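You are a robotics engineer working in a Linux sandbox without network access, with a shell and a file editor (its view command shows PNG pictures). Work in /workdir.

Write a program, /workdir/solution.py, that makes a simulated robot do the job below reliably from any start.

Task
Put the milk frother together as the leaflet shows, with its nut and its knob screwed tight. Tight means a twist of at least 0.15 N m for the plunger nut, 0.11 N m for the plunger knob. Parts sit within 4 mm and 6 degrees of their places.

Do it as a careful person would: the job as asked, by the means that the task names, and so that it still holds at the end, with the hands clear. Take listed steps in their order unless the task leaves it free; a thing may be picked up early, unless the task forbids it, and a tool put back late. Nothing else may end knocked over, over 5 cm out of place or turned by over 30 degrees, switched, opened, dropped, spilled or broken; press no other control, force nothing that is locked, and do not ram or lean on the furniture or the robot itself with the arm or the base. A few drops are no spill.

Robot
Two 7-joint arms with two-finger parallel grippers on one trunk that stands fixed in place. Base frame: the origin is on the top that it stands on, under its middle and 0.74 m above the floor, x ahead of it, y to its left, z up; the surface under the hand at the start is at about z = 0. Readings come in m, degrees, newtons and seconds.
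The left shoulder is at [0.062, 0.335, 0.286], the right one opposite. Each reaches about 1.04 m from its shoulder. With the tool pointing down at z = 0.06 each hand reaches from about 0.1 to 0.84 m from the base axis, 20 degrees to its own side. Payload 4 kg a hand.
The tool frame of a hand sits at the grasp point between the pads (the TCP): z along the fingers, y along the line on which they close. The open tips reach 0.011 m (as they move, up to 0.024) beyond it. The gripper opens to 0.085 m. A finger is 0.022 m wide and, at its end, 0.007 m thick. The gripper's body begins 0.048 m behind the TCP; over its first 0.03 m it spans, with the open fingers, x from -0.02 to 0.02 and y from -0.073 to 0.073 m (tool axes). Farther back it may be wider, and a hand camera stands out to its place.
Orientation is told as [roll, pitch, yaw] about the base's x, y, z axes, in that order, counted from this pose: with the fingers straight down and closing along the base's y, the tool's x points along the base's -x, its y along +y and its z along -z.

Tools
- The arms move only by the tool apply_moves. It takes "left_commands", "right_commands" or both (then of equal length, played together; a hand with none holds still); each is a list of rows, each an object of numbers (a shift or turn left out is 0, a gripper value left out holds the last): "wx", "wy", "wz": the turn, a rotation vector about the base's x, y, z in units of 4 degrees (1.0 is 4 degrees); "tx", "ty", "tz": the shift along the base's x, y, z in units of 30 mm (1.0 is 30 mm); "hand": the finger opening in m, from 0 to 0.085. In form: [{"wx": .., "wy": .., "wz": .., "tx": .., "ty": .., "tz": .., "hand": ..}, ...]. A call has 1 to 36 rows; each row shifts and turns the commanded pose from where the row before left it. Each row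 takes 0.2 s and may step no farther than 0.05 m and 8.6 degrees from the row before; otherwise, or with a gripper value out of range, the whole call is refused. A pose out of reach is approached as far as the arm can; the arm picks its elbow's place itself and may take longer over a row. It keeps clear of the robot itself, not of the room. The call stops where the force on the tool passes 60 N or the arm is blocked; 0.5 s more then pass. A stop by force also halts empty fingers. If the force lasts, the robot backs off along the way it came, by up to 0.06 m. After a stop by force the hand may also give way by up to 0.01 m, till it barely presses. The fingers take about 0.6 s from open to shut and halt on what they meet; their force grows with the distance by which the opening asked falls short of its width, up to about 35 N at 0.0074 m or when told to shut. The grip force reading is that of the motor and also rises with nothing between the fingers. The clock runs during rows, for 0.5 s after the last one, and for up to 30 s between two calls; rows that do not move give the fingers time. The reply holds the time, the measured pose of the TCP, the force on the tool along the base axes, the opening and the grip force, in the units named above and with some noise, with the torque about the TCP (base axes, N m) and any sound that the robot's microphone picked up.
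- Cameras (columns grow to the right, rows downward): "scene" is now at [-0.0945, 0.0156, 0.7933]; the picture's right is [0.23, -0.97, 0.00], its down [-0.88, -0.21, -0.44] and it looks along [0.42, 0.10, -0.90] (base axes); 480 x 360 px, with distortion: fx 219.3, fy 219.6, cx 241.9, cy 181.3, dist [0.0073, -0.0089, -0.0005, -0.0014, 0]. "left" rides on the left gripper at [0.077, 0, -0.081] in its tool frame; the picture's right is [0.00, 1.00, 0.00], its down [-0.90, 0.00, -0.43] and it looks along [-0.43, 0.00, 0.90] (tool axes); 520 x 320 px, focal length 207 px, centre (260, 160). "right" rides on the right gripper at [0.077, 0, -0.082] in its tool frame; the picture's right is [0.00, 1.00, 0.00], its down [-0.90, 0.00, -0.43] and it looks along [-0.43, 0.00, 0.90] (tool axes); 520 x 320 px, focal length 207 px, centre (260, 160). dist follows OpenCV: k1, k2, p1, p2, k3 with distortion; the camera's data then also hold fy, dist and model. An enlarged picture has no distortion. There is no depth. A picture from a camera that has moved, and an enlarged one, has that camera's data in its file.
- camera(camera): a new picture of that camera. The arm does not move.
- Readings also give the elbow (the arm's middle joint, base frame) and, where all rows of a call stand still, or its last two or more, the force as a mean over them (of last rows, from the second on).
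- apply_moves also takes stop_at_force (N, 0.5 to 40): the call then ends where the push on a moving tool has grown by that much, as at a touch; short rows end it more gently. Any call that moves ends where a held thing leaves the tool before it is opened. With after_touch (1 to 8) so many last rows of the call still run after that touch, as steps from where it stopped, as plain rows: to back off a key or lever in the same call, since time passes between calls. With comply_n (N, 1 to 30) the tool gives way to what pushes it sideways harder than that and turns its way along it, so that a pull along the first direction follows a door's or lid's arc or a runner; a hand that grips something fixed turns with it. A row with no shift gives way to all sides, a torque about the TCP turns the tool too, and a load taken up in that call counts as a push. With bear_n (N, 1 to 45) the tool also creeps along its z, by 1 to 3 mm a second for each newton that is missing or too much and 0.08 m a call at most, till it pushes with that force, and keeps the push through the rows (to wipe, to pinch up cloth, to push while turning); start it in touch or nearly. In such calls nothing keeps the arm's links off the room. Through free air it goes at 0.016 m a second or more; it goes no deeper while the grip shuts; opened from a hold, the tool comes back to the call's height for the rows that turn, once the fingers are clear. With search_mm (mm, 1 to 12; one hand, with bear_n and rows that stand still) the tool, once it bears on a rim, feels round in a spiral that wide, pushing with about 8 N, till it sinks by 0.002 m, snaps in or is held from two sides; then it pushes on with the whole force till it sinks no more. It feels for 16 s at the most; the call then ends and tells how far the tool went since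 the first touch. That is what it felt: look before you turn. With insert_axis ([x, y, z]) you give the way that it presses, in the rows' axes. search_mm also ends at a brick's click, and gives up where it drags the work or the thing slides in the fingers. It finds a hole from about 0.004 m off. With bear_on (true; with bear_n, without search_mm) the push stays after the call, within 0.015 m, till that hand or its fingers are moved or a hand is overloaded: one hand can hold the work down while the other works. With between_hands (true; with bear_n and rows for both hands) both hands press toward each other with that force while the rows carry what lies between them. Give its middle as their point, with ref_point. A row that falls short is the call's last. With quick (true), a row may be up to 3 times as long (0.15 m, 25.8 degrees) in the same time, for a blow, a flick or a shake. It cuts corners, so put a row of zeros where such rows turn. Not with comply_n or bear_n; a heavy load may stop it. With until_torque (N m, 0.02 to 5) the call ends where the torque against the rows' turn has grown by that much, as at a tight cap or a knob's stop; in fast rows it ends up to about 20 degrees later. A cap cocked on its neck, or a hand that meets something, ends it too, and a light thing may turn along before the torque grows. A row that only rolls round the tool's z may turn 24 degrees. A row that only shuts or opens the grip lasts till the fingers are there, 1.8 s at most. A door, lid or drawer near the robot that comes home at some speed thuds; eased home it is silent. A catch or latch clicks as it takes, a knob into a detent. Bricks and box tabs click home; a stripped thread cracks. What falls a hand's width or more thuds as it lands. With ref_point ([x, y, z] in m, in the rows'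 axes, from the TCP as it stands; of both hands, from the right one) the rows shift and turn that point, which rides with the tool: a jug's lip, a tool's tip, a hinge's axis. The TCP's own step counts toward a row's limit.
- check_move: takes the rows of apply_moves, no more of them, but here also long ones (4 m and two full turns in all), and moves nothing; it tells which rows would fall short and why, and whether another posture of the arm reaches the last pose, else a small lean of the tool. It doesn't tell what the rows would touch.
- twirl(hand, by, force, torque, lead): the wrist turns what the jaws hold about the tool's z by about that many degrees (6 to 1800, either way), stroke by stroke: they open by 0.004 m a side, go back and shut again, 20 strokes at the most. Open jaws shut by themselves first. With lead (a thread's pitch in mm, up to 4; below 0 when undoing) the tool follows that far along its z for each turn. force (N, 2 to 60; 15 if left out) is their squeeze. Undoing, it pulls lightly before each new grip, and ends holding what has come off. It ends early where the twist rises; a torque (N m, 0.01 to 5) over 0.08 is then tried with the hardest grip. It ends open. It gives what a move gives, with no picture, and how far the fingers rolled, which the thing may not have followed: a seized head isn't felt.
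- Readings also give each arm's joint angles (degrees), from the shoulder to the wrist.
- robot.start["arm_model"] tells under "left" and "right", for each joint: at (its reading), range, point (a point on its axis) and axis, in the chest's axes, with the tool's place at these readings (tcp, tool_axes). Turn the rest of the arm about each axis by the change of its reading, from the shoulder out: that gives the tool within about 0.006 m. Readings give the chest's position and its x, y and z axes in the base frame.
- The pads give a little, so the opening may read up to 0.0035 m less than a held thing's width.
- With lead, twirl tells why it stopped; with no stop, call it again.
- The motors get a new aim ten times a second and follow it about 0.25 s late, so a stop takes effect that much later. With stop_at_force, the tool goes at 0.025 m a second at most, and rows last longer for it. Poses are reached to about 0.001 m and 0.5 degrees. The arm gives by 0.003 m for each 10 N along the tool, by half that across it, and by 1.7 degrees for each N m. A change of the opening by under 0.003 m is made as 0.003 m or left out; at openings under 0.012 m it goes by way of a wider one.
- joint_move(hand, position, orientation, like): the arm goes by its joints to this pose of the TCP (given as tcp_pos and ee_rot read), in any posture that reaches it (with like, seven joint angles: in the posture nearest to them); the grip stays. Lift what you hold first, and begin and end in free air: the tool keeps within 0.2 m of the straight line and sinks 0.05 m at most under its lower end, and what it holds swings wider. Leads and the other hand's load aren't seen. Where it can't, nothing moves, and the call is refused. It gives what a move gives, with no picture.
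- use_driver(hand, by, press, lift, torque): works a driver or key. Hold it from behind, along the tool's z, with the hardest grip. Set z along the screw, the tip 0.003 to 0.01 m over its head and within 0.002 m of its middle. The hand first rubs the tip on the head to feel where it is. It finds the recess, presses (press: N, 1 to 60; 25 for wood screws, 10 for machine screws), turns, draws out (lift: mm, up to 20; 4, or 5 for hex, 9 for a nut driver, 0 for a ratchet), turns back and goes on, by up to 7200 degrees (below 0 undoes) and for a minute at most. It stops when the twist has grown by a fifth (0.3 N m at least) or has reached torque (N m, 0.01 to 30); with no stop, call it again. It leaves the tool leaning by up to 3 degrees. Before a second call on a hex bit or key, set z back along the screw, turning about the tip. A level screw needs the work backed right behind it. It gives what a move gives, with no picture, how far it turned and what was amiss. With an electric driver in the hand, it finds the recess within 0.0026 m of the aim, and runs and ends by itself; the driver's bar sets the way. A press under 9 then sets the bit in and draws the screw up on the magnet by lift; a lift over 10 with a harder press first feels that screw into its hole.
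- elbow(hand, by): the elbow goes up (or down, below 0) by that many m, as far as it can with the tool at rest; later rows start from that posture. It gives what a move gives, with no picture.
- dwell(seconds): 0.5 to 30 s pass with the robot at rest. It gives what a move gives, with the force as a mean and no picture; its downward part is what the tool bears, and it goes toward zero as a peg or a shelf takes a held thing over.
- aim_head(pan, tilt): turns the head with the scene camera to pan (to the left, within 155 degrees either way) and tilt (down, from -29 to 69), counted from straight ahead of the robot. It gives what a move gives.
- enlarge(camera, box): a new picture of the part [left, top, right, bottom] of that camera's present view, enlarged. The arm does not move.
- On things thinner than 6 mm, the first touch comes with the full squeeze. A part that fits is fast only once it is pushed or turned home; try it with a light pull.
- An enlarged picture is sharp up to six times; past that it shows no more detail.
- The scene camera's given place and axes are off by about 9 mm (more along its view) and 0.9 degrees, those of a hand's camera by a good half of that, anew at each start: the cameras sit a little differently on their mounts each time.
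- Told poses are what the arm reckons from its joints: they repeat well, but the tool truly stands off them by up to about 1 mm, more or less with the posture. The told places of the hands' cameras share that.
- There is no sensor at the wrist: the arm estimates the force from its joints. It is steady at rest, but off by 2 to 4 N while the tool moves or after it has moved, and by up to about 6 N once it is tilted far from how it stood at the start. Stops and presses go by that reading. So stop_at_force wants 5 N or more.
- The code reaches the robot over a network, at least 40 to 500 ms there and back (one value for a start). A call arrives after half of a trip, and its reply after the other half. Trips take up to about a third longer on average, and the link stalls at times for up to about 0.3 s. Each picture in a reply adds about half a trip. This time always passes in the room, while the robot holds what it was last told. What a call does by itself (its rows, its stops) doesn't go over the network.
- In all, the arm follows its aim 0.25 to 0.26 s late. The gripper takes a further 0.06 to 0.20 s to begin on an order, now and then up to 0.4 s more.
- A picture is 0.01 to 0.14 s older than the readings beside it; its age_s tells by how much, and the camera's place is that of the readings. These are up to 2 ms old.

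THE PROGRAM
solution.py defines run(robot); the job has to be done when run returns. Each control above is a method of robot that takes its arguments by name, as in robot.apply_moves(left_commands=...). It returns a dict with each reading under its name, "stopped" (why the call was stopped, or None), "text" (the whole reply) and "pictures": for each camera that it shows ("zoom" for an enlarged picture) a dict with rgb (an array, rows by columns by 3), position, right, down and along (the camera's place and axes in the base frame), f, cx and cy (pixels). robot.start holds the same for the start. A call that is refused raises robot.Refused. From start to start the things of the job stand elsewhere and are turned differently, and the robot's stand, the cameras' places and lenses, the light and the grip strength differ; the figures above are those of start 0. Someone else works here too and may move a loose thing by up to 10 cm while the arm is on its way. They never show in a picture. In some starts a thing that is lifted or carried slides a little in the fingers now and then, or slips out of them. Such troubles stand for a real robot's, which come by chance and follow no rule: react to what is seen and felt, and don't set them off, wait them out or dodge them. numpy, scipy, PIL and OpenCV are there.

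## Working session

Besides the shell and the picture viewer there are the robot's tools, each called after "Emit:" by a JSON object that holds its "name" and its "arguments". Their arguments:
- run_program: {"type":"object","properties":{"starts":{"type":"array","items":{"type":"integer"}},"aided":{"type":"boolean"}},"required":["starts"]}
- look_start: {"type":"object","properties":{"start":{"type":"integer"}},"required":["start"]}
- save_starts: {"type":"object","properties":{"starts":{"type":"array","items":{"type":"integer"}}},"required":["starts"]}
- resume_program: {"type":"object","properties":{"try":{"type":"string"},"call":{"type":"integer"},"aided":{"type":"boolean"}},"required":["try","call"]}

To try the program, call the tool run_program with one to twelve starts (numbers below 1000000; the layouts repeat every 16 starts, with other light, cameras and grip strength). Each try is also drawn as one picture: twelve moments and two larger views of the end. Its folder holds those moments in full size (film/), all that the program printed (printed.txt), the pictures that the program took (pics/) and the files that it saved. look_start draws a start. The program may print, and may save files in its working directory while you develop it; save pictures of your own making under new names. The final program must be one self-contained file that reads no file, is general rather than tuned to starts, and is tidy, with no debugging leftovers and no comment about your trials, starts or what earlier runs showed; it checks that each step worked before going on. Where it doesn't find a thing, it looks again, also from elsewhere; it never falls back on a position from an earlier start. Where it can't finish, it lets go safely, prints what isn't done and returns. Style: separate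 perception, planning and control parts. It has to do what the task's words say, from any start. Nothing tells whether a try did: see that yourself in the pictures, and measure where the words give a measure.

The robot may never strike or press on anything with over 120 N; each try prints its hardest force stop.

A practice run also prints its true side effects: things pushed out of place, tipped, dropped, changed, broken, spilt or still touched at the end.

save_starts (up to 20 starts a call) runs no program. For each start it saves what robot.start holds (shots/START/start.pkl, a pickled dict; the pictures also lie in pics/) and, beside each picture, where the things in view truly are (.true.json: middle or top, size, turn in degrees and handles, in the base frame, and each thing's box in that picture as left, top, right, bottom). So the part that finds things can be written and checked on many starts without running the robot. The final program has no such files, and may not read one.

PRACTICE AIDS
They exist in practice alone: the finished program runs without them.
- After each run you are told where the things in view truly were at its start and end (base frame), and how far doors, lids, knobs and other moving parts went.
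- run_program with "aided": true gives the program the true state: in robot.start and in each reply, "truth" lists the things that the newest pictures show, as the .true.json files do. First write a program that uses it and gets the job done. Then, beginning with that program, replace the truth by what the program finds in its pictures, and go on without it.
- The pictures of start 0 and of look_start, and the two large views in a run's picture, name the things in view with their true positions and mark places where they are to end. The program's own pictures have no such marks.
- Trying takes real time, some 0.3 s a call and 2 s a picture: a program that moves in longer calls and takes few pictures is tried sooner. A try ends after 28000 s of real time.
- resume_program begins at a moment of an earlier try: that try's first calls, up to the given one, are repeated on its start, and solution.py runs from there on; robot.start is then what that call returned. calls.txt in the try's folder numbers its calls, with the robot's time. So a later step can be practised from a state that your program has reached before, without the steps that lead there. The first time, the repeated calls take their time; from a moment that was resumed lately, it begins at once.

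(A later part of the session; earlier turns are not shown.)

```bash
cd /workdir; cat src/c2_fit* src/c3_jug* src/c4_places* src/e_control*
```

```text
def outline(part, places, eye):
    """Points on a part's edges as seen from the eye, the way across each edge, and which are in sight."""
    eyes = carry(np.linalg.inv(places), [eye])
    corners = np.array(part.profile).reshape(-1, 2)
    sides = unit(np.diff(corners, axis=0)[:, ::-1] * [1, -1])
    faces = np.r_[[(0, -1)], sides, [(0, 1)]]
    circles = [(*corner, below, above) for corner, below, above in zip(corners, faces, faces[1:])]
    circles += [(radius, height, np.array([0, way]), np.array([1, way])) for radius, height, way in part.marks]
    points, tangents, seen = [], [], []
    for index, (radius, height, below, above) in enumerate(circles):
        out = heading(np.linspace(0, 360, 24 if radius < 0.006 else 48, endpoint=False))
        ring = radius * out + height * UP
        first, second = (dot(unit(eyes - ring), face[0] * out + face[1] * UP) for face in (below, above))
        if index >= len(corners):
            visible = first > 0.2
        else:
            convex = below[0] * above[1] - below[1] * above[0] > 0
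            crease = (np.minimum(first, second) > 0.15) & (dot(below, above) < 0.72)
            visible = crease | (convex & (first * second < 0))
        points.append(np.broadcast_to(ring, visible.shape + (3,)))
        tangents.append(np.broadcast_to(np.cross(UP, out), visible.shape + (3,)))
        seen.append(visible)

    # Each side also shows two straight edges, where the line of sight grazes it.
    bearing = np.degrees(np.arctan2(eyes[..., 1], eyes[..., 0]))
    for low, high, side in zip(corners, corners[1:], sides):
        count = int(min(10, 12 * length(high - low) / corners[:, 0].max()))
        if side[0] < 0.3 or count == 0:
            continue
        cosine = (dot(low, side) - side[1] * eyes[..., 2]) / (side[0] * length(eyes[..., :2]) + 1e-9)
        out = heading(bearing + np.repeat([-1, 1], count) * np.degrees(np.arccos(np.clip(cosine, -1, 1))))
        radius, height = np.tile(np.linspace(low, high, count + 2)[1:-1], (2, 1)).T
        points.append(radius[:, None] * out + height[:, None] * UP)
        tangents.append((high - low)[0] * out + (high - low)[1] * UP)
        seen.append(np.broadcast_to((np.abs(cosine) < 1) & (np.abs(unit(eyes)[..., 2]) < 0.97), out.shape[:-1]))
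    points = carry(places, np.concatenate(points, -2))
    tangents = np.concatenate(tangents, -2) @ np.swapaxes(places[..., :3, :3], -1, -2)
    return points, unit(np.cross(tangents, points - eye)), np.concatenate(seen, -1)


def edges(view, points, normals, reach):
    """How far along its normal the edge near each point lies, and how clear it is (0 to 1)."""
    pixel = np.median(length(points - view.eye)) / view.focal
    step = max(reach / 8, 0.7 * pixel)
    count = int(np.ceil(reach / step)) + 2
    offsets = np.arange(-count, count + 1) * step
    lines = view.sample(view.blurred(0.7 * step / pixel),
                        points[..., None, :] + offsets[:, None] * normals[..., None, :], cv2.BORDER_REPLICATE)
    slopes = length(lines[..., 2:, :] - lines[..., :-2, :]) / (lines.mean((-1, -2))[..., None] + 20)
    tops = (slopes[..., 1:-1] >= slopes[..., 2:]) & (slopes[..., 1:-1] >= slopes[..., :-2])
    clearness = tops * slopes[..., 1:-1] / (slopes[..., 1:-1] + 0.1)
    best = np.argmax(clearness * (1 - 0.4 * (offsets[2:-2] / offsets[-3]) ** 2), -1)[..., None]
    before, peak, after = (np.take_along_axis(slopes, best + shift, -1)[..., 0] for shift in range(3))
    fraction = np.clip((after - before) / (2 * (2 * peak - before - after) + 1e-9), -0.5, 0.5)
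    return offsets[2:-2][best[..., 0]] + step * fraction, np.take_along_axis(clearness, best, -1)[..., 0], pixel


def robust_solution(rows, misses, weights, scale, prior, wanted):
    """Least squares that heeds misses far beyond the scale little, drawn toward `wanted` by the prior."""
    change = np.zeros(wanted.shape)
    for widen in (4, 2, 1, 1):
        left = misses - (rows @ change[..., None])[..., 0]
        heeded = np.swapaxes(rows * (weights / (1 + (left / (widen * scale)) ** 2) ** 2)[..., None], -1, -2)
        heeded /= 10 * scale ** 2
        change = np.linalg.solve(heeded @ rows + prior,
                                 heeded @ misses[..., None] + prior @ wanted[..., None])[..., 0]
    return change


def fit(views, part, guesses, play, tilt, reach=0.003, hidden=None):
    """Fit a part's outline to the pictures, from each of the guesses.

    The columns of `play` tell how far its middle may well be off in three ways, `tilt` how far its axis may.
    Returns the places and, for each, how much of the outline the pictures bear out (0 to 1).
    """
    prior = np.linalg.inv(block_diag(play @ play.T, np.radians(tilt) ** 2 * np.eye(3)))
    places = guesses
    for reach in reach * np.array([1, 1, 0.6, 0.4, 0.25, 0.15, 0.1, 0.1]):
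        middles = carry(places, [part.middle * UP])
        rows, misses, weights, seens, nearness = [], [], [], [], []
        for view in views:
            points, normals, seen = outline(part, places, view.eye)
            seen = seen & view.shows(points) & (True if hidden is None else ~hidden(points))
            miss, clearness, pixel = edges(view, points, normals, reach)
            rows.append(np.concatenate([normals, np.cross(points - middles, normals)], -1))
            misses.append(miss), seens.append(seen), weights.append(seen * clearness)
            nearness.append(np.exp(-(miss / max(0.00025, pixel)) ** 2 / 2))
        rows = np.concatenate(rows, -2)
        misses, weights, seens, nearness = (np.concatenate(a, -1) for a in (misses, weights, seens, nearness))
        back = np.concatenate([(carry(guesses, [part.middle * UP]) - middles)[..., 0, :],
                               np.radians(turn_between(places, guesses))], -1)
        change = robust_solution(rows, misses, weights, max(reach / 4, 0.0002), prior, back)
        places = shifted(turned(places, np.degrees(change[..., 3:]), middles[..., 0, :]), change[..., :3])
    return places, np.sum(weights * nearness, -1) / np.maximum(seens.sum(-1), 30)


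def lowest(part, axis):
    """The height of a part's lowest point over its origin, with its axis as given."""
    radius, height = np.array(part.profile + ((part.drums[0][0], 0),) * (part.radius > 0.02)).T
    return np.min(axis[..., 2:] * height - length(axis * FLAT)[..., None] * radius, -1)


def ways_to_lie(name, view, middle):
    """The ways in which a part that is seen there may lie, on the table and on the board."""
    part = PARTS[name]
    turns = np.array([0 * UP] + [tilt * heading(bearing) for tilt in part.tilts for bearing in range(0, 360, 30)])
    frames = np.repeat(rotation(turns), 2, 0)
    axis = frames[..., 2]
    heights = np.tile([0, BOARD_TOP], len(turns)) - lowest(part, axis) + part.middle * axis[:, 2]
    return pose(view.slide(middle, heights) - part.middle * axis, frames)


def rim_points(view, middle):
    """Points on the bright line of the jug's rim, whose middle is seen near that place."""
    points = middle + np.arange(0.032, 0.045, 0.00015)[:, None] * heading(np.arange(0, 360, 3))[:, None]
    colours = cv2.GaussianBlur(view.sample(view.blurred(0.8), points), (13, 1), 2)
    light = 2 * np.log(colours.min(-1) + 4) - np.log(colours.max(-1) + 4)
    ridge = light[:, 8:-8] - np.maximum(light[:, :-16], light[:, 16:])
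    return points[np.arange(len(points)), ridge.argmax(1) + 8][ridge.max(1) > 0.05]


def fit_rim(views, middles, mount_play):
    """The camera's mount, the middle of the rim, and the share of the rim that each view bears out."""
    height = middles[0][2]
    sights = [(rim_points(view, middle) - view.eye) @ view.camera[:3, :3] for view, middle in zip(views, middles)]

    def misses(values):
        for view, sight in zip(views, sights):
            camera = view.camera @ pose(values[:3] / 1000, rotation(values[3:6]))
            rays = sight @ camera[:3, :3].T
            hits = origin(camera) + rays * (height - camera[2, 3]) / rays[:, 2:]
            yield (length(hits[:, :2] - values[6:] / 1000) - RIM_RADIUS) / 0.0002

    values = np.r_[np.zeros(6), 1000 * np.mean(middles, 0)[:2]]
    for loss in ('soft_l1', 'cauchy'):
        values = least_squares(lambda v: np.concatenate([*misses(v), v[:6] / mount_play]), values, loss=loss).x
    shares = [np.sum(np.abs(miss) < 2) / 120 for miss in misses(values)]
    return pose(values[:3] / 1000, rotation(values[3:6])), np.r_[values[6:] / 1000, height], min(shares)


def handle_bearing(views, foot):
    """The direction in which the black handle stands out from a jug with its foot at that place."""
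    bearings = np.arange(0, 360, 3)
    points = foot + 0.092 * UP + np.arange(0.046, 0.072, 0.002)[:, None] * heading(bearings)[:, None]
    black = sum(view.sample(view.kinds['black'], points).mean(1) for view in views)
    return bearings[np.argmax(2 * black - np.roll(black, 6) - np.roll(black, -6))]


def lying_place(view, name, middle):
    """How a part lies that is seen at that place, and how well the picture bears that out."""
    part = PARTS[name]
    for _ in range(2):
        guesses = ways_to_lie(name, view, middle)
        places, scores = fit([view], part, guesses, np.diag([0.003, 0.003, 0.002]), 12)
        scores = scores - 0.03 * (angle(places[:, :3, 2], UP) > 3) * (name == KNOB)
        place = places[np.argmax(scores)]
        middle = carry(place, [part.middle * UP])[0]
    if part.reversible and place[2, 2] < 0:
        place = turned(place, 180 * place[:3, 0], middle)
    if angle(place[:3, 2], UP) < 2.5:
        ground = BOARD_TOP * (origin(place)[2] > BOARD_TOP / 2)
        if abs(origin(place)[2] - ground) < 0.004:
            place = upright(view.slide(middle, ground + part.middle) - part.middle * UP)
    return place, scores.max()


def ways_to_topple(view, grid):
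    """The ways in which the plunger may lie on its side, if a straight grey line crosses the bare ground."""
    grid, bearings = grid + 0.025 * UP, np.arange(0, 180, 2)
    grey, ground = (view.sample(view.kinds[kind], grid) for kind in ('grey', 'ground'))
    scores = np.array([line_mean(grey, bearing, 0) * line_mean(ground, bearing, -0.009)
                       * line_mean(ground, bearing, 0.009) for bearing in bearings])
    index, row, column = np.unravel_index(scores.argmax(), scores.shape)
    ways, wheel_at, under_wheel, under_tip = (values.ravel() for values in np.meshgrid(
        (0, 180), np.arange(-0.105, -0.045, 0.004), (0, BOARD_TOP), (0, BOARD_TOP)))
    ways = heading(bearings[index] + ways)
    wheels = view.slide(grid[row, column] + wheel_at[:, None] * ways, under_wheel + 0.032)
    tips = view.slide(grid[row, column] + (wheel_at[:, None] + ROD_LENGTH) * ways, under_tip + 0.003)
    return pose(wheels, axes(tips - wheels, UP))[view.shows(wheels) & (scores.max() > 0.6)]


def behind_fingers(tool, opening, eye):
    """A test of which points the fingers hide from the eye."""
    def hidden(points):
        local = (points - origin(tool)) @ tool[:3, :3]
        way = unit((eye - points) @ tool[:3, :3])
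        x, y, z = np.moveaxis(local[..., None, :] + np.arange(0, 0.06, 0.003)[:, None] * way[..., None, :], -1, 0)
        half_width = np.where(z > -0.012, PAD_HALF_WIDTH + 0.0015, 0.022)
        return ((np.abs(x) < half_width) & (np.abs(y) > opening / 2 - 0.0008) & (z < FINGERTIP + 0.001)).any(-1)
    return hidden


def held_place(view, part, place, tool, opening):
    """Where a held part is that may have slid or swung between the pads, and how sure that is."""
    x, y, z = tool[:3, :3].T
    down = unit(y * y[2] - UP)
    sunk = np.outer(np.arange(0, 2 * part.reach + 0.002, 0.002), down)
    slid = np.array([across * x + along * z for across in (0, -0.004, 0.004) for along in (0, -0.003, 0.004)])
    hidden, found = behind_fingers(tool, opening, view.eye), []
    for slides, sideways, swings, tilt, doubt in ((sunk, 0.0003, [0], 0.2, 0), (slid, 0.002, [0], 0.2, 0.04),
                                                  (slid, 0.002, [0, -3, 3, -8, 8, -16, 16, -30, 30], 6, 0.07)):
        swung = turned(place, np.outer(swings, y), carry(place, [part.grip * UP])[0])
        guesses = shifted(swung[:, None], slides).reshape(-1, 4, 4)
        play = np.c_[sideways * np.cross(y, down), 0.002 * y, 0.002 * down]
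        places, scores = fit([view], part, guesses, play, tilt, 0.0025, hidden)
        found.append((places[np.argmax(scores)], scores.max() - doubt))
    return max(found, key=lambda result: result[1])


def colour_round_rod(view, middle):
    """The colour that is seen close round the rod at that place in the jug, where all colours are pale."""
    ring = view.sample(view.blurred(0.8), middle + 0.0065 * heading(np.arange(0, 360, 15)))
    hue = HUES['grey'] + 2.5 * (np.median(hues(ring), 0) - HUES['grey'])
    return min(('black', 'red', 'yellow', 'blue'), key=lambda colour: length(hue - HUES.get(colour, HUES['grey'])))


def mesh_bearing(view, middle):
    """The direction, up to quarter turns, in which the wires of the level fine sieve run."""
    steps = np.arange(-96, 96) * 0.0003
    offsets = steps[:, None, None] * heading(0) + steps[None, :, None] * heading(90)
    mesh = view.sample(view.rgb, middle + offsets).mean(-1)
    mesh = (mesh - cv2.GaussianBlur(mesh, (0, 0), 4)) * (np.abs(length(offsets) - 0.021) < 0.007)
    waves = np.fft.fftfreq(512, 0.0003)
    waves = waves[:, None] + 1j * waves[None, :]
    power = np.abs(np.fft.fft2(mesh, (512, 512))) ** 4 * (np.abs(np.abs(waves) * MESH_PITCH - 1) < 0.15)
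    return np.degrees(np.angle(np.sum(power * waves ** 4))) / 4


def standing_place(views, part, foot, across, along, hidden=None):
    """Where an upright part is that may be so far from `foot` across and along its axis, and how sure that is."""
    sideways, upward = (np.arange(-spread, spread + 1e-6, 0.002) for spread in (across, along))
    guesses = upright(foot + np.array([(x, y, z) for x in sideways for y in sideways for z in upward]))
    play = np.diag(np.clip((across, across, along), 0.0001, 0.002))
    places, scores = fit(views, part, guesses, play, 0.3, 0.0015, hidden)
    return origin(places[np.argmax(scores)]), scores.max()


# ======================================================================================
# Control
# ======================================================================================

ROWS_PER_CALL = 36
SHUT = 0.0
TOUCH = 6.0                 # the force that counts as a touch
STIFFNESS = 2400.0          # of the arm against a push from below, at most


class Link:
    """The robot, with its latest readings."""

    def __init__(self, robot):
        self.robot = robot
        self.readings = dict(robot.start)

    def call(self, control, **arguments):
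        try:
            reply = getattr(self.robot, control)(**arguments)
        except self.robot.Refused as refusal:
            raise Trouble(f'{control} was refused: {refusal}') from None
        self.readings.update(reply)
        return reply


class Camera:
    """A camera that rides on something whose pose is known."""

    def __init__(self, link, name, carrier):
        self.link, self.name, self.carrier = link, name, carrier
        self.whole = View(link.robot.start['pictures'][name])
        self.seat = np.linalg.inv(carrier()) @ self.whole.told
        self.mount = np.eye(4)          # its true pose in the frame of its told pose

    def look(self, point=None, span=None):
        """A new picture: the whole view, or enlarged to show a span of so many metres round a point."""
        size = self.whole.size
        middle, half = size / 2, size / 2
        if point is not None:
            local = carry(np.linalg.inv(self.carrier() @ self.seat @ self.mount), [point])[0]
            scale = self.whole.focal / max(local[2], 0.01)
            half = half * np.clip(scale * span / size[1], 1 / 6, 1)
            middle = np.clip(self.whole.centre + scale * local[:2], half, size - half)
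        reply = self.link.call('enlarge', camera=self.name, box=np.r_[middle - half, middle + half].tolist())
        view = View(reply['pictures']['zoom'], self.mount)
        self.seat = np.linalg.inv(self.carrier()) @ view.told
        return view


def rows_along(poses):
    """Rows for apply_moves that step from each pose to the next."""
    steps = np.c_[np.diff(origin(poses), axis=0) / 0.03, turn_between(poses[:-1], poses[1:]) / 4]
    return [dict(zip(('tx', 'ty', 'tz', 'wx', 'wy', 'wz'), map(float, step))) for step in steps]


class Arm:
    """One arm with its gripper and hand camera."""

    def __init__(self, link, side):
        self.link, self.side = link, side
        self.chain = Chain(link.readings, side)
        self.camera = Camera(link, side, lambda: self.pose)

    def reading(self, name):
        return np.array(self.link.readings[f'{self.side}_{name}'], float)

    @property
    def pose(self):
        turn = Rotation.from_euler('xyz', self.reading('ee_rot'), degrees=True).as_matrix()
        return pose(self.reading('tcp_pos'), turn @ TOOL_DOWN)

    @property
    def joints(self):
        return self.reading('joint angles')

    @property
    def opening(self):
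        return float(self.reading('opening'))

    def balls(self):
        return self.chain.balls(self.joints, hand_balls(self.opening))

    def holds(self, part):
        return -0.0035 < self.opening - part.width < 0.003

    def upthrust(self):
        """The upward force on the tool at rest."""
        self.link.call('dwell', seconds=0.5)
        return float(self.reading('wrist_force')[2])

    def twist(self):
        """The torque on the tool at rest about the vertical."""
        self.link.call('dwell', seconds=0.5)
        return float(self.reading('torque')[2])

    def play(self, rows, **options):
        """Run the rows; tell why they were stopped, if they were."""
        for first in range(0, len(rows), ROWS_PER_CALL):
            commands = {f'{self.side}_commands': rows[first:first + ROWS_PER_CALL]}
            stopped = self.link.call('apply_moves', **commands, **options)['stopped']
            if stopped:
                return stopped
        return None

    def move(self, rows):
        stopped = self.play(rows)
        if stopped:
            raise Trouble(f'the {self.side} arm was stopped: {stopped}')

    def go(self, *stations, step=0.03, within=0.004):
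        """Go in straight lines through free air, and take out what error is left."""
        for _ in range(3):
            self.move(rows_along(route(self.pose, *stations, step=step)) + [{}])
            stations = stations[-1:]
            error = length(origin(self.pose) - origin(stations[0]))
            if error < within:
                return
        if error > 0.004:
            raise Trouble(f'the {self.side} arm did not get there')

    def settle(self, *stations):
        self.go(*stations, step=0.02, within=0.0003)

    def touch(self, target, step=0.0015):
        """Creep toward a pose; tell whether something was met on the way."""
        return self.play(rows_along(route(self.pose, target, step=step)) + [{}], stop_at_force=TOUCH) is not None

    def lower(self, target):
        """Feel downward to a little beyond a pose, slowly near it."""
        if not self.touch(shifted(target, 0.008 * UP), 0.005):
            self.touch(shifted(target, -0.006 * UP))

    def swing(self, joints, target):
        """Go by the joints to a pose, in the given posture."""
        if np.abs(joints - self.joints).max() < 10:
            self.go(target)
            return
        turn = Rotation.from_matrix(target[:3, :3] @ TOOL_DOWN).as_euler('xyz', degrees=True)
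        try:
            stopped = self.link.call('joint_move', hand=self.side, position=origin(target).tolist(),
                                     orientation=turn.tolist(), like=joints.tolist())['stopped']
        except Trouble:
            if joints[5] * self.joints[5] < 0:
                raise
            self.go(*self.chain.forward(np.linspace(self.joints, joints, 12)[1:-1])[0], target)
            return
        if stopped:
            raise Trouble(f'the {self.side} arm was stopped: {stopped}')

    def grip(self, opening):
        self.move([{'hand': float(np.clip(opening, 0, 0.085))}])

    def release(self):
        self.grip(self.opening + 0.012)

    def spin(self, degrees, rise=0.0, step=8.5):
        """Turn the tool anticlockwise about the vertical."""
        count = max(1, int(np.ceil(abs(degrees) / step)))
        self.move([{'wz': float(degrees / count / 4), 'tz': float(rise / count / 0.03)}] * count)

    def wind_to(self, wrist, rise=0.0):
        """Turn the downward tool until the last joint reads so much."""
        self.spin(self.chain.wrist(self.joints) - wrist, rise)

    def sink(self, depth):
        self.move([{'tz': -depth / 0.06}] * 2)

    @contextmanager
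    def pressing(self, force, unloaded):
        """Bear down with that force, over what the tool reads when unloaded, for the length of the block."""
        depth = 0.0
        for _ in range(8):
            lacking = force - (self.upthrust() - unloaded)
            if lacking < 1 or depth > 0.02:
                break
            step = min(lacking / STIFFNESS, 0.005)
            self.sink(step)
            depth += step
        try:
            if lacking > 3:
                raise Trouble(f'the {self.side} hand found nothing firm to press on')
            yield
        finally:
            self.play([{'tz': depth / 0.06}] * 2)

    def withdraw(self):
        """Let go, draw back along the fingers and rise."""
        if origin(self.pose)[2] < TRAVEL_HEIGHT - 0.01:
            self.release()
            self.go(backed(self.pose, 0.06), raised(backed(self.pose, READY)))


class Rig:
    """Both arms and the head camera, in the scene."""

    def __init__(self, robot):
        self.link = Link(robot)
        self.arms = {side: Arm(self.link, side) for side in SIDES}
        self.head = Camera(self.link, 'scene', lambda: np.eye(4))
        self.scene = Scene()
        self.planner = Planner(self.scene, self.arms)

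    def balls(self):
        return np.concatenate([MAST] + [np.r_[arm.chain.column, arm.balls()] for arm in self.arms.values()])

    def start(self, plan, task):
        """Go to the first station of a plan."""
        if plan is None:
            raise Trouble(f'no way was found to {task}')
        arm = self.arms[plan.side]
        if plan.via is not None:
            arm.swing(plan.via, arm.chain.forward(plan.via)[0])
        arm.swing(plan.joints, plan.stations[0])
        return arm

    def make_room(self, plan):
        """Get the other arm out of a plan's way; tell whether that can be done."""
        other = self.planner.other(plan.side)
        if gap(other.balls(), plan.swept) > 0.07:
            return True
        rest = self.planner.rest(other.side, plan.swept)
        if rest is not None:
            self.start(rest, 'make room')
        return rest is not None

    def begin(self, plan, task):
        return self.start(plan if plan is not None and self.make_room(plan) else None, task)

    def retire(self):
        """Take both arms to their resting places."""
        for side in SIDES:
            rest = self.planner.rest(side, self.planner.other(side).balls())
            if rest is not None:
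                self.start(rest, 'rest')
```

```bash
cd /workdir; cat src/d_planning*; cat dev/ld.py dev/inject.py dev/tr.sh
```

```text
# ======================================================================================
# Planning
# ======================================================================================

SIDES = ('left', 'right')
FINGERTIP, OPEN_FINGERTIP = 0.024, 0.011    # beyond the TCP, with the fingers nearly shut and wide open
PAD_HALF_WIDTH = 0.011
FINGER_ROOM = 0.02          # how much wider than a part the fingers open
READY = 0.085               # how far back from a part the hand looks at it
ROD_IN_VIEW = (0.035, 0.04, 0.11)       # where, in the tool frame, no held part hides the rod's tip
WRENCH_SLOPE, WRENCH_TURN = 32.0, 25.0  # of the hand that takes the nut from the side
WRIST_END = 162.0           # strokes of the wrist go from minus this to plus this
TRAVEL_HEIGHT = 0.24
CEILING = 0.775             # shelves may hang above this
JOINT_SPEED = 17.0
IMPOSSIBLE = 500.0          # plans are costed in seconds; this much rules one out
MAST = [(0, 0, 0.02, 0.06), (0, 0, 0.06, 0.055)] + [
    (-0.125 * (z - 0.1), 0, z, 0.035) for z in np.arange(0.1, 0.85, 0.04)]


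def hand_balls(opening):
    """Balls (x, y, z, radius in the tool frame) that fill the hand and wrist."""
    y = opening / 2
    tips = [(x, s * (y + 0.005), 0.016, 0.008) for x in (-0.004, 0.004) for s in (-1, 1)]
    fingers = [(0, s * (y + out), z, radius) for s in (-1, 1)
               for out, z, radius in ((0.007, -0.002, 0.012), (0.016, -0.025, 0.017))]
    body = [(0, across, -0.062, 0.022) for across in (-0.052, -0.026, 0, 0.026, 0.052)]
    camera = [(0.078, 0, -0.092, 0.024)] + [(0.055, s, -0.15, 0.024) for s in (-0.025, 0.025)]
    wrist = [(0, 0, -z, radius) for z, radius in ((0.108, 0.042), (0.15, 0.048), (0.19, 0.048), (0.23, 0.048),
                                                  (0.27, 0.058), (0.31, 0.058))]
    return np.array(tips + fingers + body + camera + wrist)


def rolling(balls):
    """Balls that cover these at any roll of the tool."""
    rolls = pose(0 * UP, rotation(np.arange(60, 360, 60)[:, None] * UP))
    return np.concatenate([balls, *balls_at(rolls, balls[length(balls[:, :2]) > 0.04])])


def straight_grasp(part):
    """The pose in the tool frame of a part that is held along its axis."""
    return pose((FINGERTIP - part.reach + part.grip) * UP, TOOL_DOWN)


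def held_balls(part, grasp):
    """The hand's balls, and small ones on the outside of a part that has this pose in the tool frame."""
    points = [radius * heading(bearing) + height * UP
              for radius, bottom, top in part.drums for height in np.arange(bottom, top, 0.05)
              for bearing in np.arange(0, 360, 45 if radius > 0.02 else 120)]
    return np.r_[hand_balls(part.width), np.c_[carry(grasp, points), np.full(len(points), 0.002)]]


def balls_at(poses, balls):
    centres = carry(poses, balls[:, :3])
    return np.concatenate([centres, np.broadcast_to(balls[:, 3:], centres.shape[:-1] + (1,))], -1)


def gap(balls, others):
    """Least distance from each set of balls to the others."""
    row = balls.reshape(-1, 4)
    pieces = np.array_split(row, 1 + len(row) * len(others) // 500_000)
    nearest = np.concatenate([(cdist(piece[:, :3], others[:, :3]) - others[:, 3]).min(1) for piece in pieces])
    return (nearest - row[:, 3]).reshape(balls.shape[:-1]).min(-1)


def shortfall(room, wanted, least=0.0):
    """The cost of having less room than is wanted."""
    share = np.clip((wanted - room) / (wanted - least), 0, None)
    return 20 * share ** 2 + IMPOSSIBLE * (share > 1)


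def outside_box(excess):
    """Signed distance to a box or drum, from how far a point is beyond each pair of its faces."""
    return length(np.maximum(excess, 0)) + np.minimum(excess.max(-1), 0)


class Chain:
    """The kinematics of one arm."""

    def __init__(self, start, side):
        model = start['arm_model'][side]
        chest = pose(start['chest position'], np.array(start['chest axes']).T)
        self.at, self.limits = np.array(model['at']), np.array(model['range'])
        self.points = carry(chest, model['point'])
        self.axes = unit(model['axis']) @ chest[:3, :3].T
        self.tool = chest @ pose(model['tcp'], np.array(model['tool_axes']).T)
        self.foot = self.points[0] * FLAT
        self.column = np.array([(*self.foot[:2], z, 0.055) for z in np.linspace(0.03, self.points[1, 2], 7)])

    def forward(self, joints):
        """Tool poses, joint places and joint axes for these joint angles."""
        spins = rotation((joints - self.at)[..., None] * self.axes)
        steps = pose(self.points - (spins @ self.points[..., None])[..., 0], spins)
        link, points, directions = np.eye(4), [], []
        for index in range(7):
            link = link @ steps[..., index, :, :]
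            points.append(link[..., :3, :3] @ self.points[index] + origin(link))
            directions.append(link[..., :3, :3] @ self.axes[index])
        return link @ self.tool, np.stack(points, -2), np.stack(directions, -2)

    def inverse(self, targets, joints, rounds, moving=1.0):
        """The least change of the moving joints that reaches the targets, and whether it does."""
        for _ in range(rounds):
            tools, points, directions = self.forward(joints)
            miss = np.concatenate([origin(targets) - origin(tools),
                                   0.3 * np.radians(turn_between(tools, targets))], -1)
            sweep = np.cross(directions, origin(tools)[..., None, :] - points)
            effect = np.swapaxes(np.concatenate([sweep, 0.3 * directions], -1), -1, -2) * moving
            back = np.swapaxes(effect, -1, -2)
            step = (back @ np.linalg.solve(effect @ back + 1e-4 * np.eye(6), miss[..., None]))[..., 0]
            joints = joints + np.degrees(step) / np.maximum(1, 2 * np.abs(step).max(-1, keepdims=True))
        return joints, length(miss) < 0.002

    def postures(self, targets, swivels, present):
        """Postures that reach the targets, elbow up or like the present one, each with its target's index."""
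        wrists = origin(backed(targets, 0.31)) - self.foot
        bearings = np.degrees(np.arctan2(wrists[:, 1], wrists[:, 0])) * self.axes[0, 2]
        seeds = np.array([(-swivel, 20, swivel, 100, 0, bend, roll)
                          for swivel in swivels for bend in (60, -50) for roll in (-90, 90)], float)
        index = np.repeat(np.arange(len(targets)), len(seeds))
        joints = np.tile(seeds, (len(targets), 1))
        joints[:, 0] += bearings[index]
        if abs(present[2]) > 20:
            index, joints = np.r_[index, :len(targets)], np.r_[joints, [present] * len(targets)]
        joints, reached = self.inverse(targets[index], joints, 20, np.array([1, 1, 0, 1, 1, 1, 1]))
        joints = (joints + 180) % 360 - 180
        good = reached & (self.slack(joints) > 0) & (np.abs(joints[:, 0]) < 150)
        _, first = np.unique(np.c_[index, np.round(joints / 5)][good], axis=0, return_index=True)
        return joints[good][first], index[good][first]

    def follow(self, routes, joints):
        """The postures that the arm goes through along each route, and whether it gets through."""
        path, through = [], True
        for stage in range(routes.shape[-3]):
            joints, reached = self.inverse(routes[..., stage, :, :], joints, 3)
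            path.append(joints)
            through = through & reached
        return np.stack(path, -2), through

    def wrist(self, joints):
        """The last joint's angle, counted about the tool's z."""
        return joints[..., 6] * np.sign(dot(self.axes[6], self.tool[:3, 2]))

    def strokes(self, tool, joints):
        """The postures that the arm goes through as its wrist turns a downward tool from end to end."""
        joints = self.inverse(tool, joints, 10)[0]
        turns = np.linspace(0, self.wrist(joints) + np.array([-WRIST_END, WRIST_END]), 20).T
        return self.follow(turned(tool, turns[..., None] * UP, origin(tool)), np.stack([joints] * 2))[0].reshape(-1, 7)

    def slack(self, joints):
        """Degrees left to the nearest joint limit, straight elbow or straight wrist."""
        limits = np.minimum(joints - self.limits[:, 0], self.limits[:, 1] - joints).min(-1)
        return np.minimum(limits, np.minimum(joints[..., 3] - 12, np.abs(joints[..., 5]) - 8))

    def balls(self, joints, hand):
        """Balls that fill the hand, the forearm and the upper arm."""
        tools, points, _ = self.forward(joints)
        shoulder, elbow, wrist = points[..., 1, :], points[..., 3, :], points[..., 5, :]
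        links = [end + share * (elbow - end) for end in (wrist, shoulder) for share in np.linspace(0.15, 1, 6)]
        links = np.stack(links, -2)
        links = np.concatenate([links, np.full(links.shape[:-1] + (1,), 0.055)], -1)
        return np.concatenate([balls_at(tools, hand), links], -2)


class Scene:
    """What is known of the table: the loose things, the board and the big things at the back."""

    def __init__(self):
        self.things = {}
        self.board = self.backdrop = self.walls = None

    def lay_out(self, board, backdrop, robot):
        """No wall stands between the bare stretches of the table and the robot's balls."""
        self.board, self.backdrop = board, backdrop
        beside = robot[:, None, :3] + (robot[:, None, 3:] + 0.06) * heading(np.arange(0, 360, 45))
        self.walls = ConvexHull(np.r_[backdrop.bare, beside.reshape(-1, 3)][:, :2]).equations

    def off_board(self, points):
        """Signed distance to the board's outline, positive beside it."""
        local = (points - origin(self.board.place)) @ self.board.place[:3, :2]
        return outside_box(np.abs(local) - self.board.half_size)

    def ground(self, points):
        return BOARD_TOP * (self.off_board(points) < 0)

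    def room_to_things(self, balls, ignore=()):
        points, room = balls[..., :3], np.ones(balls.shape[:-1])
        for name, place in self.things.items():
            if name in ignore:
                continue
            drums = [(0, *drum) for drum in PARTS[name].drums] + [HANDLE] * (name == JUG)
            local = (points - origin(place)) @ place[:3, :3]
            for offset, radius, bottom, top in drums:
                excess = np.stack([np.hypot(local[..., 0] - offset, local[..., 1]) - radius,
                                   np.abs(local[..., 2] - (bottom + top) / 2) - (top - bottom) / 2], -1)
                room = np.minimum(room, outside_box(excess))
        return (room - balls[..., 3]).min(-1)

    def room_to_backdrop(self, balls):
        """The leaflet, and whatever else hides much of the table, is taken to lean back from its foot."""
        height = balls[..., 2]
        room = np.maximum(0.49 * height - 0.87 * self.backdrop.depth(balls), height - 0.28)
        return (room - 1.4 * balls[..., 3]).min(-1)

    def room_to_walls(self, balls):
        return -(balls[..., :2] @ self.walls[:, :2].T + self.walls[:, 2] + balls[..., 3:]).max((-1, -2))

    def risk(self, balls, ignore=()):
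        """The cost of passing through these sets of balls, one path for each leading index."""
        bulk = balls[..., balls.reshape(-1, *balls.shape[-2:])[0, :, 3] > 0.01, :]
        cost = shortfall(self.room_to_things(balls, ignore).min(-1), 0.02, -0.002)
        cost += shortfall((bulk[..., 2] - bulk[..., 3] - self.ground(bulk[..., :3])).min((-1, -2)), 0.008, -0.004)
        cost += shortfall(CEILING - (bulk[..., 2] + bulk[..., 3]).max((-1, -2)), 0.012)
        cost += shortfall(self.room_to_backdrop(bulk).min(-1), 0.03, -0.015)
        cost += shortfall(gap(balls, np.array(MAST)).min(-1), 0.03, -0.005)
        return cost + shortfall(self.room_to_walls(bulk).min(-1), 0.055, 0.02)


def spun_round(tools, pivots, step=15):
    """Tool poses at every turn about the vertical through their pivots, along a new first axis."""
    turns = np.arange(0, 360, step)[:, None] * UP
    return turned(tools, turns.reshape(-1, *(1,) * (tools.ndim - 2), 3), pivots)


def aimed(tools, point, spot):
    """Tool poses shifted so that the point lies at that spot of the tool's frame."""
    return shifted(tools, point - carry(tools, [spot])[..., 0, :])


def raised(tools, name=None):
    """Tool poses lifted to where the hand, with that part in it, passes over everything."""
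    height = TRAVEL_HEIGHT + 0.07 * (name in (PLUNGER, LOADED))
    return shifted(tools, np.maximum(height - origin(tools)[..., 2:], 0) * UP)


def total_cost(plans):
    return sum(plan.cost for plan in plans)


def grasps(part, place, floor):
    """Tool poses that take a part across its axis, how far each leans from it, and how shallow it is."""
    axis = place[:3, 2]
    level = np.cross(UP, axis) if abs(axis[2]) < 0.9999 else np.array([0.0, 1.0, 0.0])
    facing = axes(-axis, np.cross(axis, level))
    spin, lean = (grid.ravel() for grid in np.meshgrid(np.arange(0, 360, 15), np.arange(-180, 180, 5)))
    frames = facing @ rotation(spin[:, None] * UP) @ rotation(lean[:, None] * [0, 1, 0])
    x, y, z = np.moveaxis(frames, -1, 0)
    lean = np.minimum(np.abs(lean), 180 - np.abs(lean)) if part.reversible else np.abs(lean)

    # A slanted pad takes the part nearer to its low corner, which stays off the floor or the disc.
    centre = origin(place) + part.grip * axis
    normal, depth = (axis, part.grip - part.disc) if part.disc else (UP, centre[2] - floor - 0.0005)
    aside = np.clip(0.012 * (x @ normal), -0.006, 0.006)
    sag = (PAD_HALF_WIDTH - np.abs(aside)) * np.abs(x @ normal) + (part.width / 2 + 0.012) * np.abs(y @ normal)
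    reach = np.minimum(np.maximum(part.reach, 0.0001 * lean),
                       (depth - 0.001 - sag) / np.maximum(-z @ normal, 0.1))
    fingertip = np.interp(part.width, (0.05, 0.085), (FINGERTIP, OPEN_FINGERTIP))
    tools = pose(centre + aside[:, None] * x + (reach - fingertip)[:, None] * z, frames)
    usable = (angle(z, -UP) < 68) & (reach > -0.0006) & ((lean > 15) | (lean % 10 == 0))
    if part.disc:
        usable &= lean <= 35
    return tools[usable], lean[usable], np.maximum(part.reach - reach, 0)[usable]


@dataclass
class Plan:
    side: str
    stations: np.ndarray    # the poses that the tool goes through
    joints: np.ndarray      # the posture at the first of them
    via: np.ndarray         # a posture on the way there, or None
    swept: np.ndarray       # balls that cover the arm on its way there and along the route
    cost: float


class Planner:
    """Chooses where and how the arms go, from their present postures."""

    def __init__(self, scene, arms):
        self.scene, self.arms = scene, arms

    def other(self, side):
        return self.arms['left' if side == 'right' else 'right']

    def transfers(self, side, ends, hand, ignore, past):
        """Ways by the joints to each of these postures: straight, shoulder first and shoulder last.

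        Returns, for each way, the posture halfway, the swept balls and the cost.
        """
        chain, joints, shoulder = self.arms[side].chain, self.arms[side].joints, np.arange(7) == 0
< truncated lines 290-358 >
...ations = [spun_round(aimed(pose(rim, rotation(yaw * UP) @ TOOL_DOWN), rim, spot), rim)
                    for yaw, *spot in ((0, 0.04, 0, 0.185), (30, 0.06, 0, 0.1), (80, 0.04, 0.07, 0.1),
                                       (130, 0.04, -0.07, 0.1), (170, 0.04, 0, 0.155))]
        return self.cheapest([side], stations, 0, hand_balls(0.085))

    def pick(self, sides, name, place, near=None):
        """Stations: above the part, ready to take it, at it. With `near`, the hand is about ready at that pose."""
        part = PARTS[name].as_it_lies(place)
        on_table = origin(place)[2] + lowest(part, place[:3, 2]) < BOARD_TOP / 2
        tools, lean, shallow = grasps(part, place, 0 if on_table else BOARD_TOP)
        ready, hand = backed(tools, READY), hand_balls(part.width + FINGER_ROOM)
        tips = balls_at(tools, hand[:4])
        low = tips[..., 2] - tips[..., 3] < BOARD_TOP
        over_edge = low * np.clip(0.012 - self.scene.off_board(tips[..., :3]), 0, None)
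        costs = (lean / 3 + (15 if part is PARTS[name] else 150) * (lean > part.lean)
                 + 1000 * shallow + 2000 * on_table * over_edge.max(-1))
        if near is not None:
            costs += IMPOSSIBLE * ((length(turn_between(near, ready)) > 32)
                                   | (length(origin(near) - origin(ready)) > 0.05))
        return self.cheapest(sides, [raised(ready, name), ready, tools], costs, hand,
                             (name, PLUNGER) if name == LOADED else (name,))

    def free_spots(self, reach):
        """Level places up to so far along the board that have room for a part, the roomiest first."""
        spots = carry(self.scene.board.place, [(along, across, 0) for along in np.arange(-reach, reach + 0.01, 0.03)
                                               for across in (-0.06, 0, 0.06)])
        spots = spots[np.abs(self.scene.off_board(spots) - 0.01) > 0.048]
        spots[:, 2] = self.scene.ground(spots)
        room = self.scene.room_to_things(np.c_[spots + 0.005 * UP, np.zeros(len(spots))][:, None], (LOADED,))
        return spots[np.argsort(-room)[:np.sum(room > 0.05)]]

    def set_down(self, side, part, grasp, spots):
        """Stations: above a spot, the held part on it as upright as the hand allows, the hand drawn back."""
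        tool = np.linalg.inv(grasp)
        lean = angle(tool[:3, 2], -UP)
        tilts = np.array([tilt for tilt in part.drops if lean - part.slant < tilt <= lean or tilt > 100])
        frames = rotation(tilts[:, None] * unit(np.cross(UP, tool[:3, 2]) + 1e-6 * FLAT))
        places = pose(spots[:, None] - lowest(part, frames[..., 2])[:, None] * UP, frames)
        tools = spun_round(places @ tool, origin(places), 20)
        stations = [raised(tools, part.name), tools, raised(backed(tools, READY), part.name)]
        costs = np.broadcast_to(tilts * (1 + (tilts > 25)), tools.shape[:-2])
        return self.cheapest([side], stations, costs, held_balls(part, grasp), (part.name,))

    def fitting(self, side, part, grasp):
        """Stations: where the camera sees past the held part to the jug, the part over its place, the part in it."""
        jug = origin(self.scene.things[JUG])
        if part.name in (PLUNGER, LOADED):
            mouth, spot, depth = jug + RIM_HEIGHT * UP, (0.05, 0.08, 0.2), RIM_HEIGHT - JUG_FLOOR
        else:
            mouth, spot, depth = jug + (JUG_FLOOR + ROD_LENGTH) * UP, ROD_IN_VIEW, 0.005 if part.name == KNOB else 0.06
        tools = spun_round(upright(mouth) @ np.linalg.inv(grasp), mouth)
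        hand = held_balls(part, grasp)
        stations = [aimed(tools, mouth, spot), shifted(tools, 0.02 * UP), shifted(tools, -depth * UP)]
        if part.name == KNOB:
            return self.cheapest_for_strokes(side, stations, hand, (JUG, PLUNGER))
        return self.cheapest([side], stations, 0, hand, (JUG, PLUNGER))

    def fitters(self, part):
        """The arms that get at the jug well with a part that they hold straight."""
        plans = list(filter(None, (self.fitting(side, part, straight_grasp(part)) for side in self.arms)))
        return [plan.side for plan in plans if plan.cost < min(plan.cost for plan in plans) + 20]

    def cheapest_for_strokes(self, side, stations, hand, ignore, past=False):
        """The best route for an arm whose wrist then goes to and fro, which also swings the elbow."""
        plan = self.cheapest([side], stations, 0, rolling(hand), ignore, past=past,
                             extra=lambda starts, _: np.abs(starts[:, 6]) / 8)
        if plan is None:
            return None
        chain = self.arms[side].chain
        swept = chain.balls(chain.strokes(plan.stations[-1], plan.joints), hand)
        cost = plan.cost + self.scene.risk(swept, ignore)
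        return replace(plan, swept=np.r_[plan.swept, swept.reshape(-1, 4)], cost=cost) if cost < IMPOSSIBLE else None

    def twirl(self, side, foot, past=False):
        """Stations for a hand that turns the rod from above: over it, at it."""
        tools = spun_round(pose(foot + (ROD_LENGTH - 0.004) * UP, TOOL_DOWN), foot, 60)
        return self.cheapest_for_strokes(side, [shifted(tools, 0.11 * UP), tools], hand_balls(0.02), (LOADED,), past)

    def wrench(self, top, foot):
        """Stations for the other hand, which comes from the side to the nut, turns it and leaves."""
        chain, hand = self.arms[top.side].chain, rolling(hand_balls(0.02))
        waiting, working = (chain.balls(chain.inverse(tool, top.joints, 10)[0], hand) for tool in top.stations)
        elbows = chain.balls(chain.strokes(top.stations[-1], top.joints)[4::5], hand[:0])
        working = np.r_[working, elbows.reshape(-1, 4)]

        def crowding(_, swept):
            low = swept[..., 0, 2] < 0.1
            return shortfall(np.where(low, gap(swept, working), gap(swept, waiting)).min(-1), 0.04, 0.015)

        nut = foot + (SEATS[NUT] + NUT_THREAD + PARTS[NUT].grip + 0.002) * UP
        level = axes(heading(0.0) * np.cos(np.radians(WRENCH_SLOPE)) - UP * np.sin(np.radians(WRENCH_SLOPE)), -UP)
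        tools = spun_round(backed(pose(nut, level), FINGERTIP - 0.007), nut, 5)
        ready, ends = backed(tools, 0.06), turned(tools, -WRENCH_TURN * UP, nut)
        stations = [raised(backed(tools, 0.13)), ready, tools, between(tools, ends, 2)[:, 0], ends, tools, ready]
        return self.cheapest([self.other(top.side).side], stations, 0, hand_balls(PARTS[NUT].width + FINGER_ROOM),
                             (LOADED,), (-50, -25, 0, 25, 50), crowding)

    def two_hands(self, foot):
        """Plans for a hand on the rod and a hand on the nut, with the plunger standing there."""
        tops = [self.twirl(side, foot) for side in self.arms]
        pairs = [(top, self.wrench(top, foot)) for top in tops if top is not None]
        return min((pair for pair in pairs if pair[1] is not None), key=total_cost, default=None)

    def workplace(self, place):
        """An arm to carry the plunger from that place, and a spot where both hands get at it well."""
        picks = list(filter(None, (self.pick([side], LOADED, place) for side in self.arms)))
        best, least = None, np.inf
        for spot in sorted(self.free_spots(0.3), key=lambda spot: -spot[2]):
            pair = self.two_hands(spot)
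            work = np.inf if pair is None else total_cost(pair) + 10 * (spot[2] < BOARD_TOP)
            for pick in picks if work < least else ():
                tools = spun_round(shifted(pick.stations[-1], spot - origin(place)), spot, 20)
                put = self.cheapest([pick.side], [raised(tools, LOADED), tools], 0, hand_balls(0.02), (LOADED,))
                if put is not None and work + pick.cost + put.cost < least:
                    best, least = (pick.side, spot), work + pick.cost + put.cost
            if least < 25:
                break
        if best is None:
            raise Trouble('there is no room to screw the nut down')
        return best


import glob,pickle,sys,time
exec(''.join(open(f).read() for f in sorted(glob.glob('/workdir/src/[a-g]*.py')))+open('/workdir/dev/stub.py').read())
def recs(pattern='02[14]*'):
    for f in sorted(glob.glob(f'/workdir/runs/{pattern}/rec.pkl')): yield f.split('/')[-2],pickle.load(open(f,'rb'))
def truth_of(r):
    sc=Scene(); use_truth(sc,list(r['truth'].values())); return sc
def sheet(ims,n,out='/workdir/dev/m.png',sc=1):
    ims=[cv2.resize(i,None,fx=sc,fy=sc,interpolation=cv2.INTER_AREA) if sc!=1 else i for i in ims]
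    h=max(i.shape[0] for i in ims); w=max(i.shape[1] for i in ims)
    ims=[np.pad(i,((0,h-i.shape[0]),(0,w-i.shape[1]),(0,0))) for i in ims]
    while len(ims)%n: ims.append(ims[0]*0)
    cv2.imwrite(out,np.vstack([np.hstack(ims[i:i+n]) for i in range(0,len(ims),n)]))
def bgr(v,text=''):
    im=np.ascontiguousarray(v.rgb[:,:,::-1]).clip(0,255).astype(np.uint8); cv2.putText(im,text,(3,14),0,.45,(0,255,255),1); return im
def dots(im,px,c=(255,0,255),r=1):
    for p in np.reshape(px,(-1,2)):
        if np.abs(p).max()<5000: cv2.circle(im,(int(round(p[0]*16)),int(round(p[1]*16))),int(r*16),c,-1,cv2.LINE_AA,4)
def mounts(name,rec):
    import os
    f=f'/tmp/mount_{name}.pkl'
    if os.path.exists(f): return pickle.load(open(f,'rb'))
    M={}
    for side in('left','right'):
        cal=[r for r in rec if r['tag']=='cal' and r['cam']==side]
        if len(cal)<5: continue
        views=[View(r['picture']) for r in cal]; jug=truth_of(cal[0]).things[JUG]; tp=origin(jug)
        mid=[v.slide(sightings(v,JUG,table_grid(tp,.09))[0][1],.115) for v in views]
        m,c,sh=fit_rim(views,mid,np.repeat([5,.6],3)); M[side]=m
        views=[View(r['picture'],m) for r in cal]
        print(name,side,(origin(m)*1e3).round(1),((c-tp)*1e3).round(1),round(sh,2),[int((handle_bearing(v,c-.105*UP)-np.degrees(np.arctan2(jug[1,0],jug[0,0]))+180)%360-180) for v in [views]])
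    pickle.dump(M,open(f,'wb')); return M
import json,re
def pic(run,n,name='zoom'):
    b=f'/workdir/runs/{run}/pics/%03d_{name}'%n; d=json.load(open(b+'.json')); d['rgb']=cv2.imread(b+'.png')[:,:,::-1]
    return d
def first_truth(run):
    T={}
    for l in open(f'/workdir/runs/{run}/trace.txt'):
        m=re.search(r'\* truth (.*?) (\[.*?\]) (\S+) (\[.*\])',l)
        if m and m.group(1) not in T: T[m.group(1)]=dict(name=m.group(1),centre=eval(m.group(2)),yaw=float(m.group(3)),size=eval(m.group(4)))
    return T
def zoom(run,call):
    calls=[int(l.split()[0]) for l in open(f'/workdir/runs/{run}/calls.txt') if l.split()[-1]=='enlarge']
    pics=sorted(int(f.split('/')[-1].split('_')[0]) for f in glob.glob(f'/workdir/runs/{run}/pics/*_zoom.json'))
    return pic(run,pics[calls.index(call)])
def trace(run): return open(f'/workdir/runs/{run}/trace.txt').read().split('\n')
def vec(s): return np.array(s.split(),float)/1000
_M={}
def mounts_of(run):
    "the hand cameras' mounts, worked out again from the calibration pictures"
    if run not in _M:
        calls=[int(l.split()[0]) for l in open(f'/workdir/runs/{run}/calls.txt') if l.split()[-1]=='enlarge']; M={}; side=None
        for l in trace(run):
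            m=re.search(r'> calibrate (\w+)',l)
            if m: side=m.group(1)
            m=re.search(r'^ *(\d+) .* rim \[(.*?)\] share',l)
            if m and side:
                k=calls.index(int(m.group(1))); views=[View(zoom(run,c)) for c in calls[k-4:k+1]]; rim=vec(m.group(2))
                mids=[([v.slide(s,rim[2]) for _,s in sightings(v,JUG,table_grid(rim,.07))]+[rim])[0] for v in views]
                M[side]=fit_rim(views,mids,np.repeat([5,.6],3))[0]; side=None
        _M[run]=M
    return _M[run]
def seen(run,call):
    "the view of that call, with its mount; the side is taken from the last trace line that names one"
    side=None
    for l in trace(run):
        if l[:4].strip().isdigit() and int(l[:4])>=call: break
        m=re.search(r'> (?:see_\w+|inspect|nut_gap) (left|right)',l)
        if m: side=m.group(1)
    return View(zoom(run,call),mounts_of(run)[side])


# ---- development only: parts are toppled on purpose, to practise the recovery
import os as _os, re as _re
_m = _re.search(r'start(\d+)', _os.getcwd())
_INJECT = {INJECT}.get(int(_m.group(1)) if _m else -1)
_pick, _grasps = Job.pick, grasps


def _topple(self, name, sides):
    global grasps, _INJECT
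    what, lean, tilt, stop = _INJECT
    _INJECT = None

    def only(part, place, floor):
        t, l, s = _grasps(part, place, floor)
        return t[l == lean], l[l == lean], s[l == lean]
    grasps = only
    arm, plan = self.approach(name, sides)
    grasps = _grasps
    self.take(arm, name, self.scene.things[name], plan.stations)
    part, tool = self.held, np.linalg.inv(self.grasp)
    spots = self.planner.free_spots(0.18)[:12] + 0.03 * UP * (name == COARSE)
    frames = rotation(np.array([tilt])[:, None] * (unit(np.cross(UP, tool[:3, 2])) if lean else tool[:3, 1] * [[1], [-1]]))
    places = pose(spots[:, None] - lowest(part, frames[..., 2])[:, None] * UP, frames)
    tools = spun_round(places @ tool, origin(places), 20)
    plan = self.planner.cheapest([arm.side], [raised(tools, name), tools, raised(backed(tools, READY), name)], 0,
                                 held_balls(part, self.grasp), (name,))
    self.rig.begin(plan, 'topple it')
    arm.go(shifted(plan.stations[1], 0.004 * UP), step=0.015)
    arm.grip(0.085)
    arm.go(backed(arm.pose, 0.07), plan.stations[2])
    _S['stop'] = stop
    raise Trouble('toppled on purpose')


def _injected_pick(self, name, sides):
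    if _INJECT and _INJECT[0] == name and (name != LOADED or 'tight' in _S):
        _topple(self, name, sides)
    return _pick(self, name, sides)


Job.pick = _injected_pick
_attempt, _tight = Job.attempt, Job.turn_nut_tight


def _noted_tight(self, *a):
    _tight(self, *a)
    _S['tight'] = True


Job.turn_nut_tight = _noted_tight
_let_go = Job.let_go


def _counted_let_go(self):
    _let_go(self)
    if _S.get('stop') == 'pictures':
        self.lookout.scan()
        t = _S['truth']['plunger']['centre']
        for k in range(4):
            arm = self.lookout.visit(np.array(t) * FLAT + 0.06 * heading(90.0 * k), (0.33, 0.24, 0.24, 0.2)[k])
            if arm:
                arm.camera.look(np.array(t), 0.2)
        raise RuntimeError('enough')


Job.let_go = _counted_let_go
_attempt = Job.attempt


def _stopping_attempt(self, task, step):
    done = _attempt(self, task, step)
    if _S.get('stop') == 'step':
        raise RuntimeError('enough')
    return done


Job.attempt = _stopping_attempt
#!/bin/bash
# dev/tr.sh RUN FROM TO [pattern]: compact view of a trace
awk -v a=${2:-0} -v b=${3:-99999} '$1>=a && $1<=b' runs/$1/trace.txt | grep -vE "leads|> (glance|check_grasp|see_grasp|see_rod|see_jug|see_from|tool_for|release|inspect|nut_gap|see_on)|< (see_rod|see_grasp|tool_for|see_jug|go_to|pick|see_from|inspect)" | grep -E "${4:-.}" | sed -E 's/ +/ /g; s/\[ /[/g; s/ \]/]/g; s/-> None //; s/stopped in row ([0-9]+) .*as the tool got/row \1 force/; s/\.([],\ ])/\1/g' | cut -c1-${W:-190}
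```

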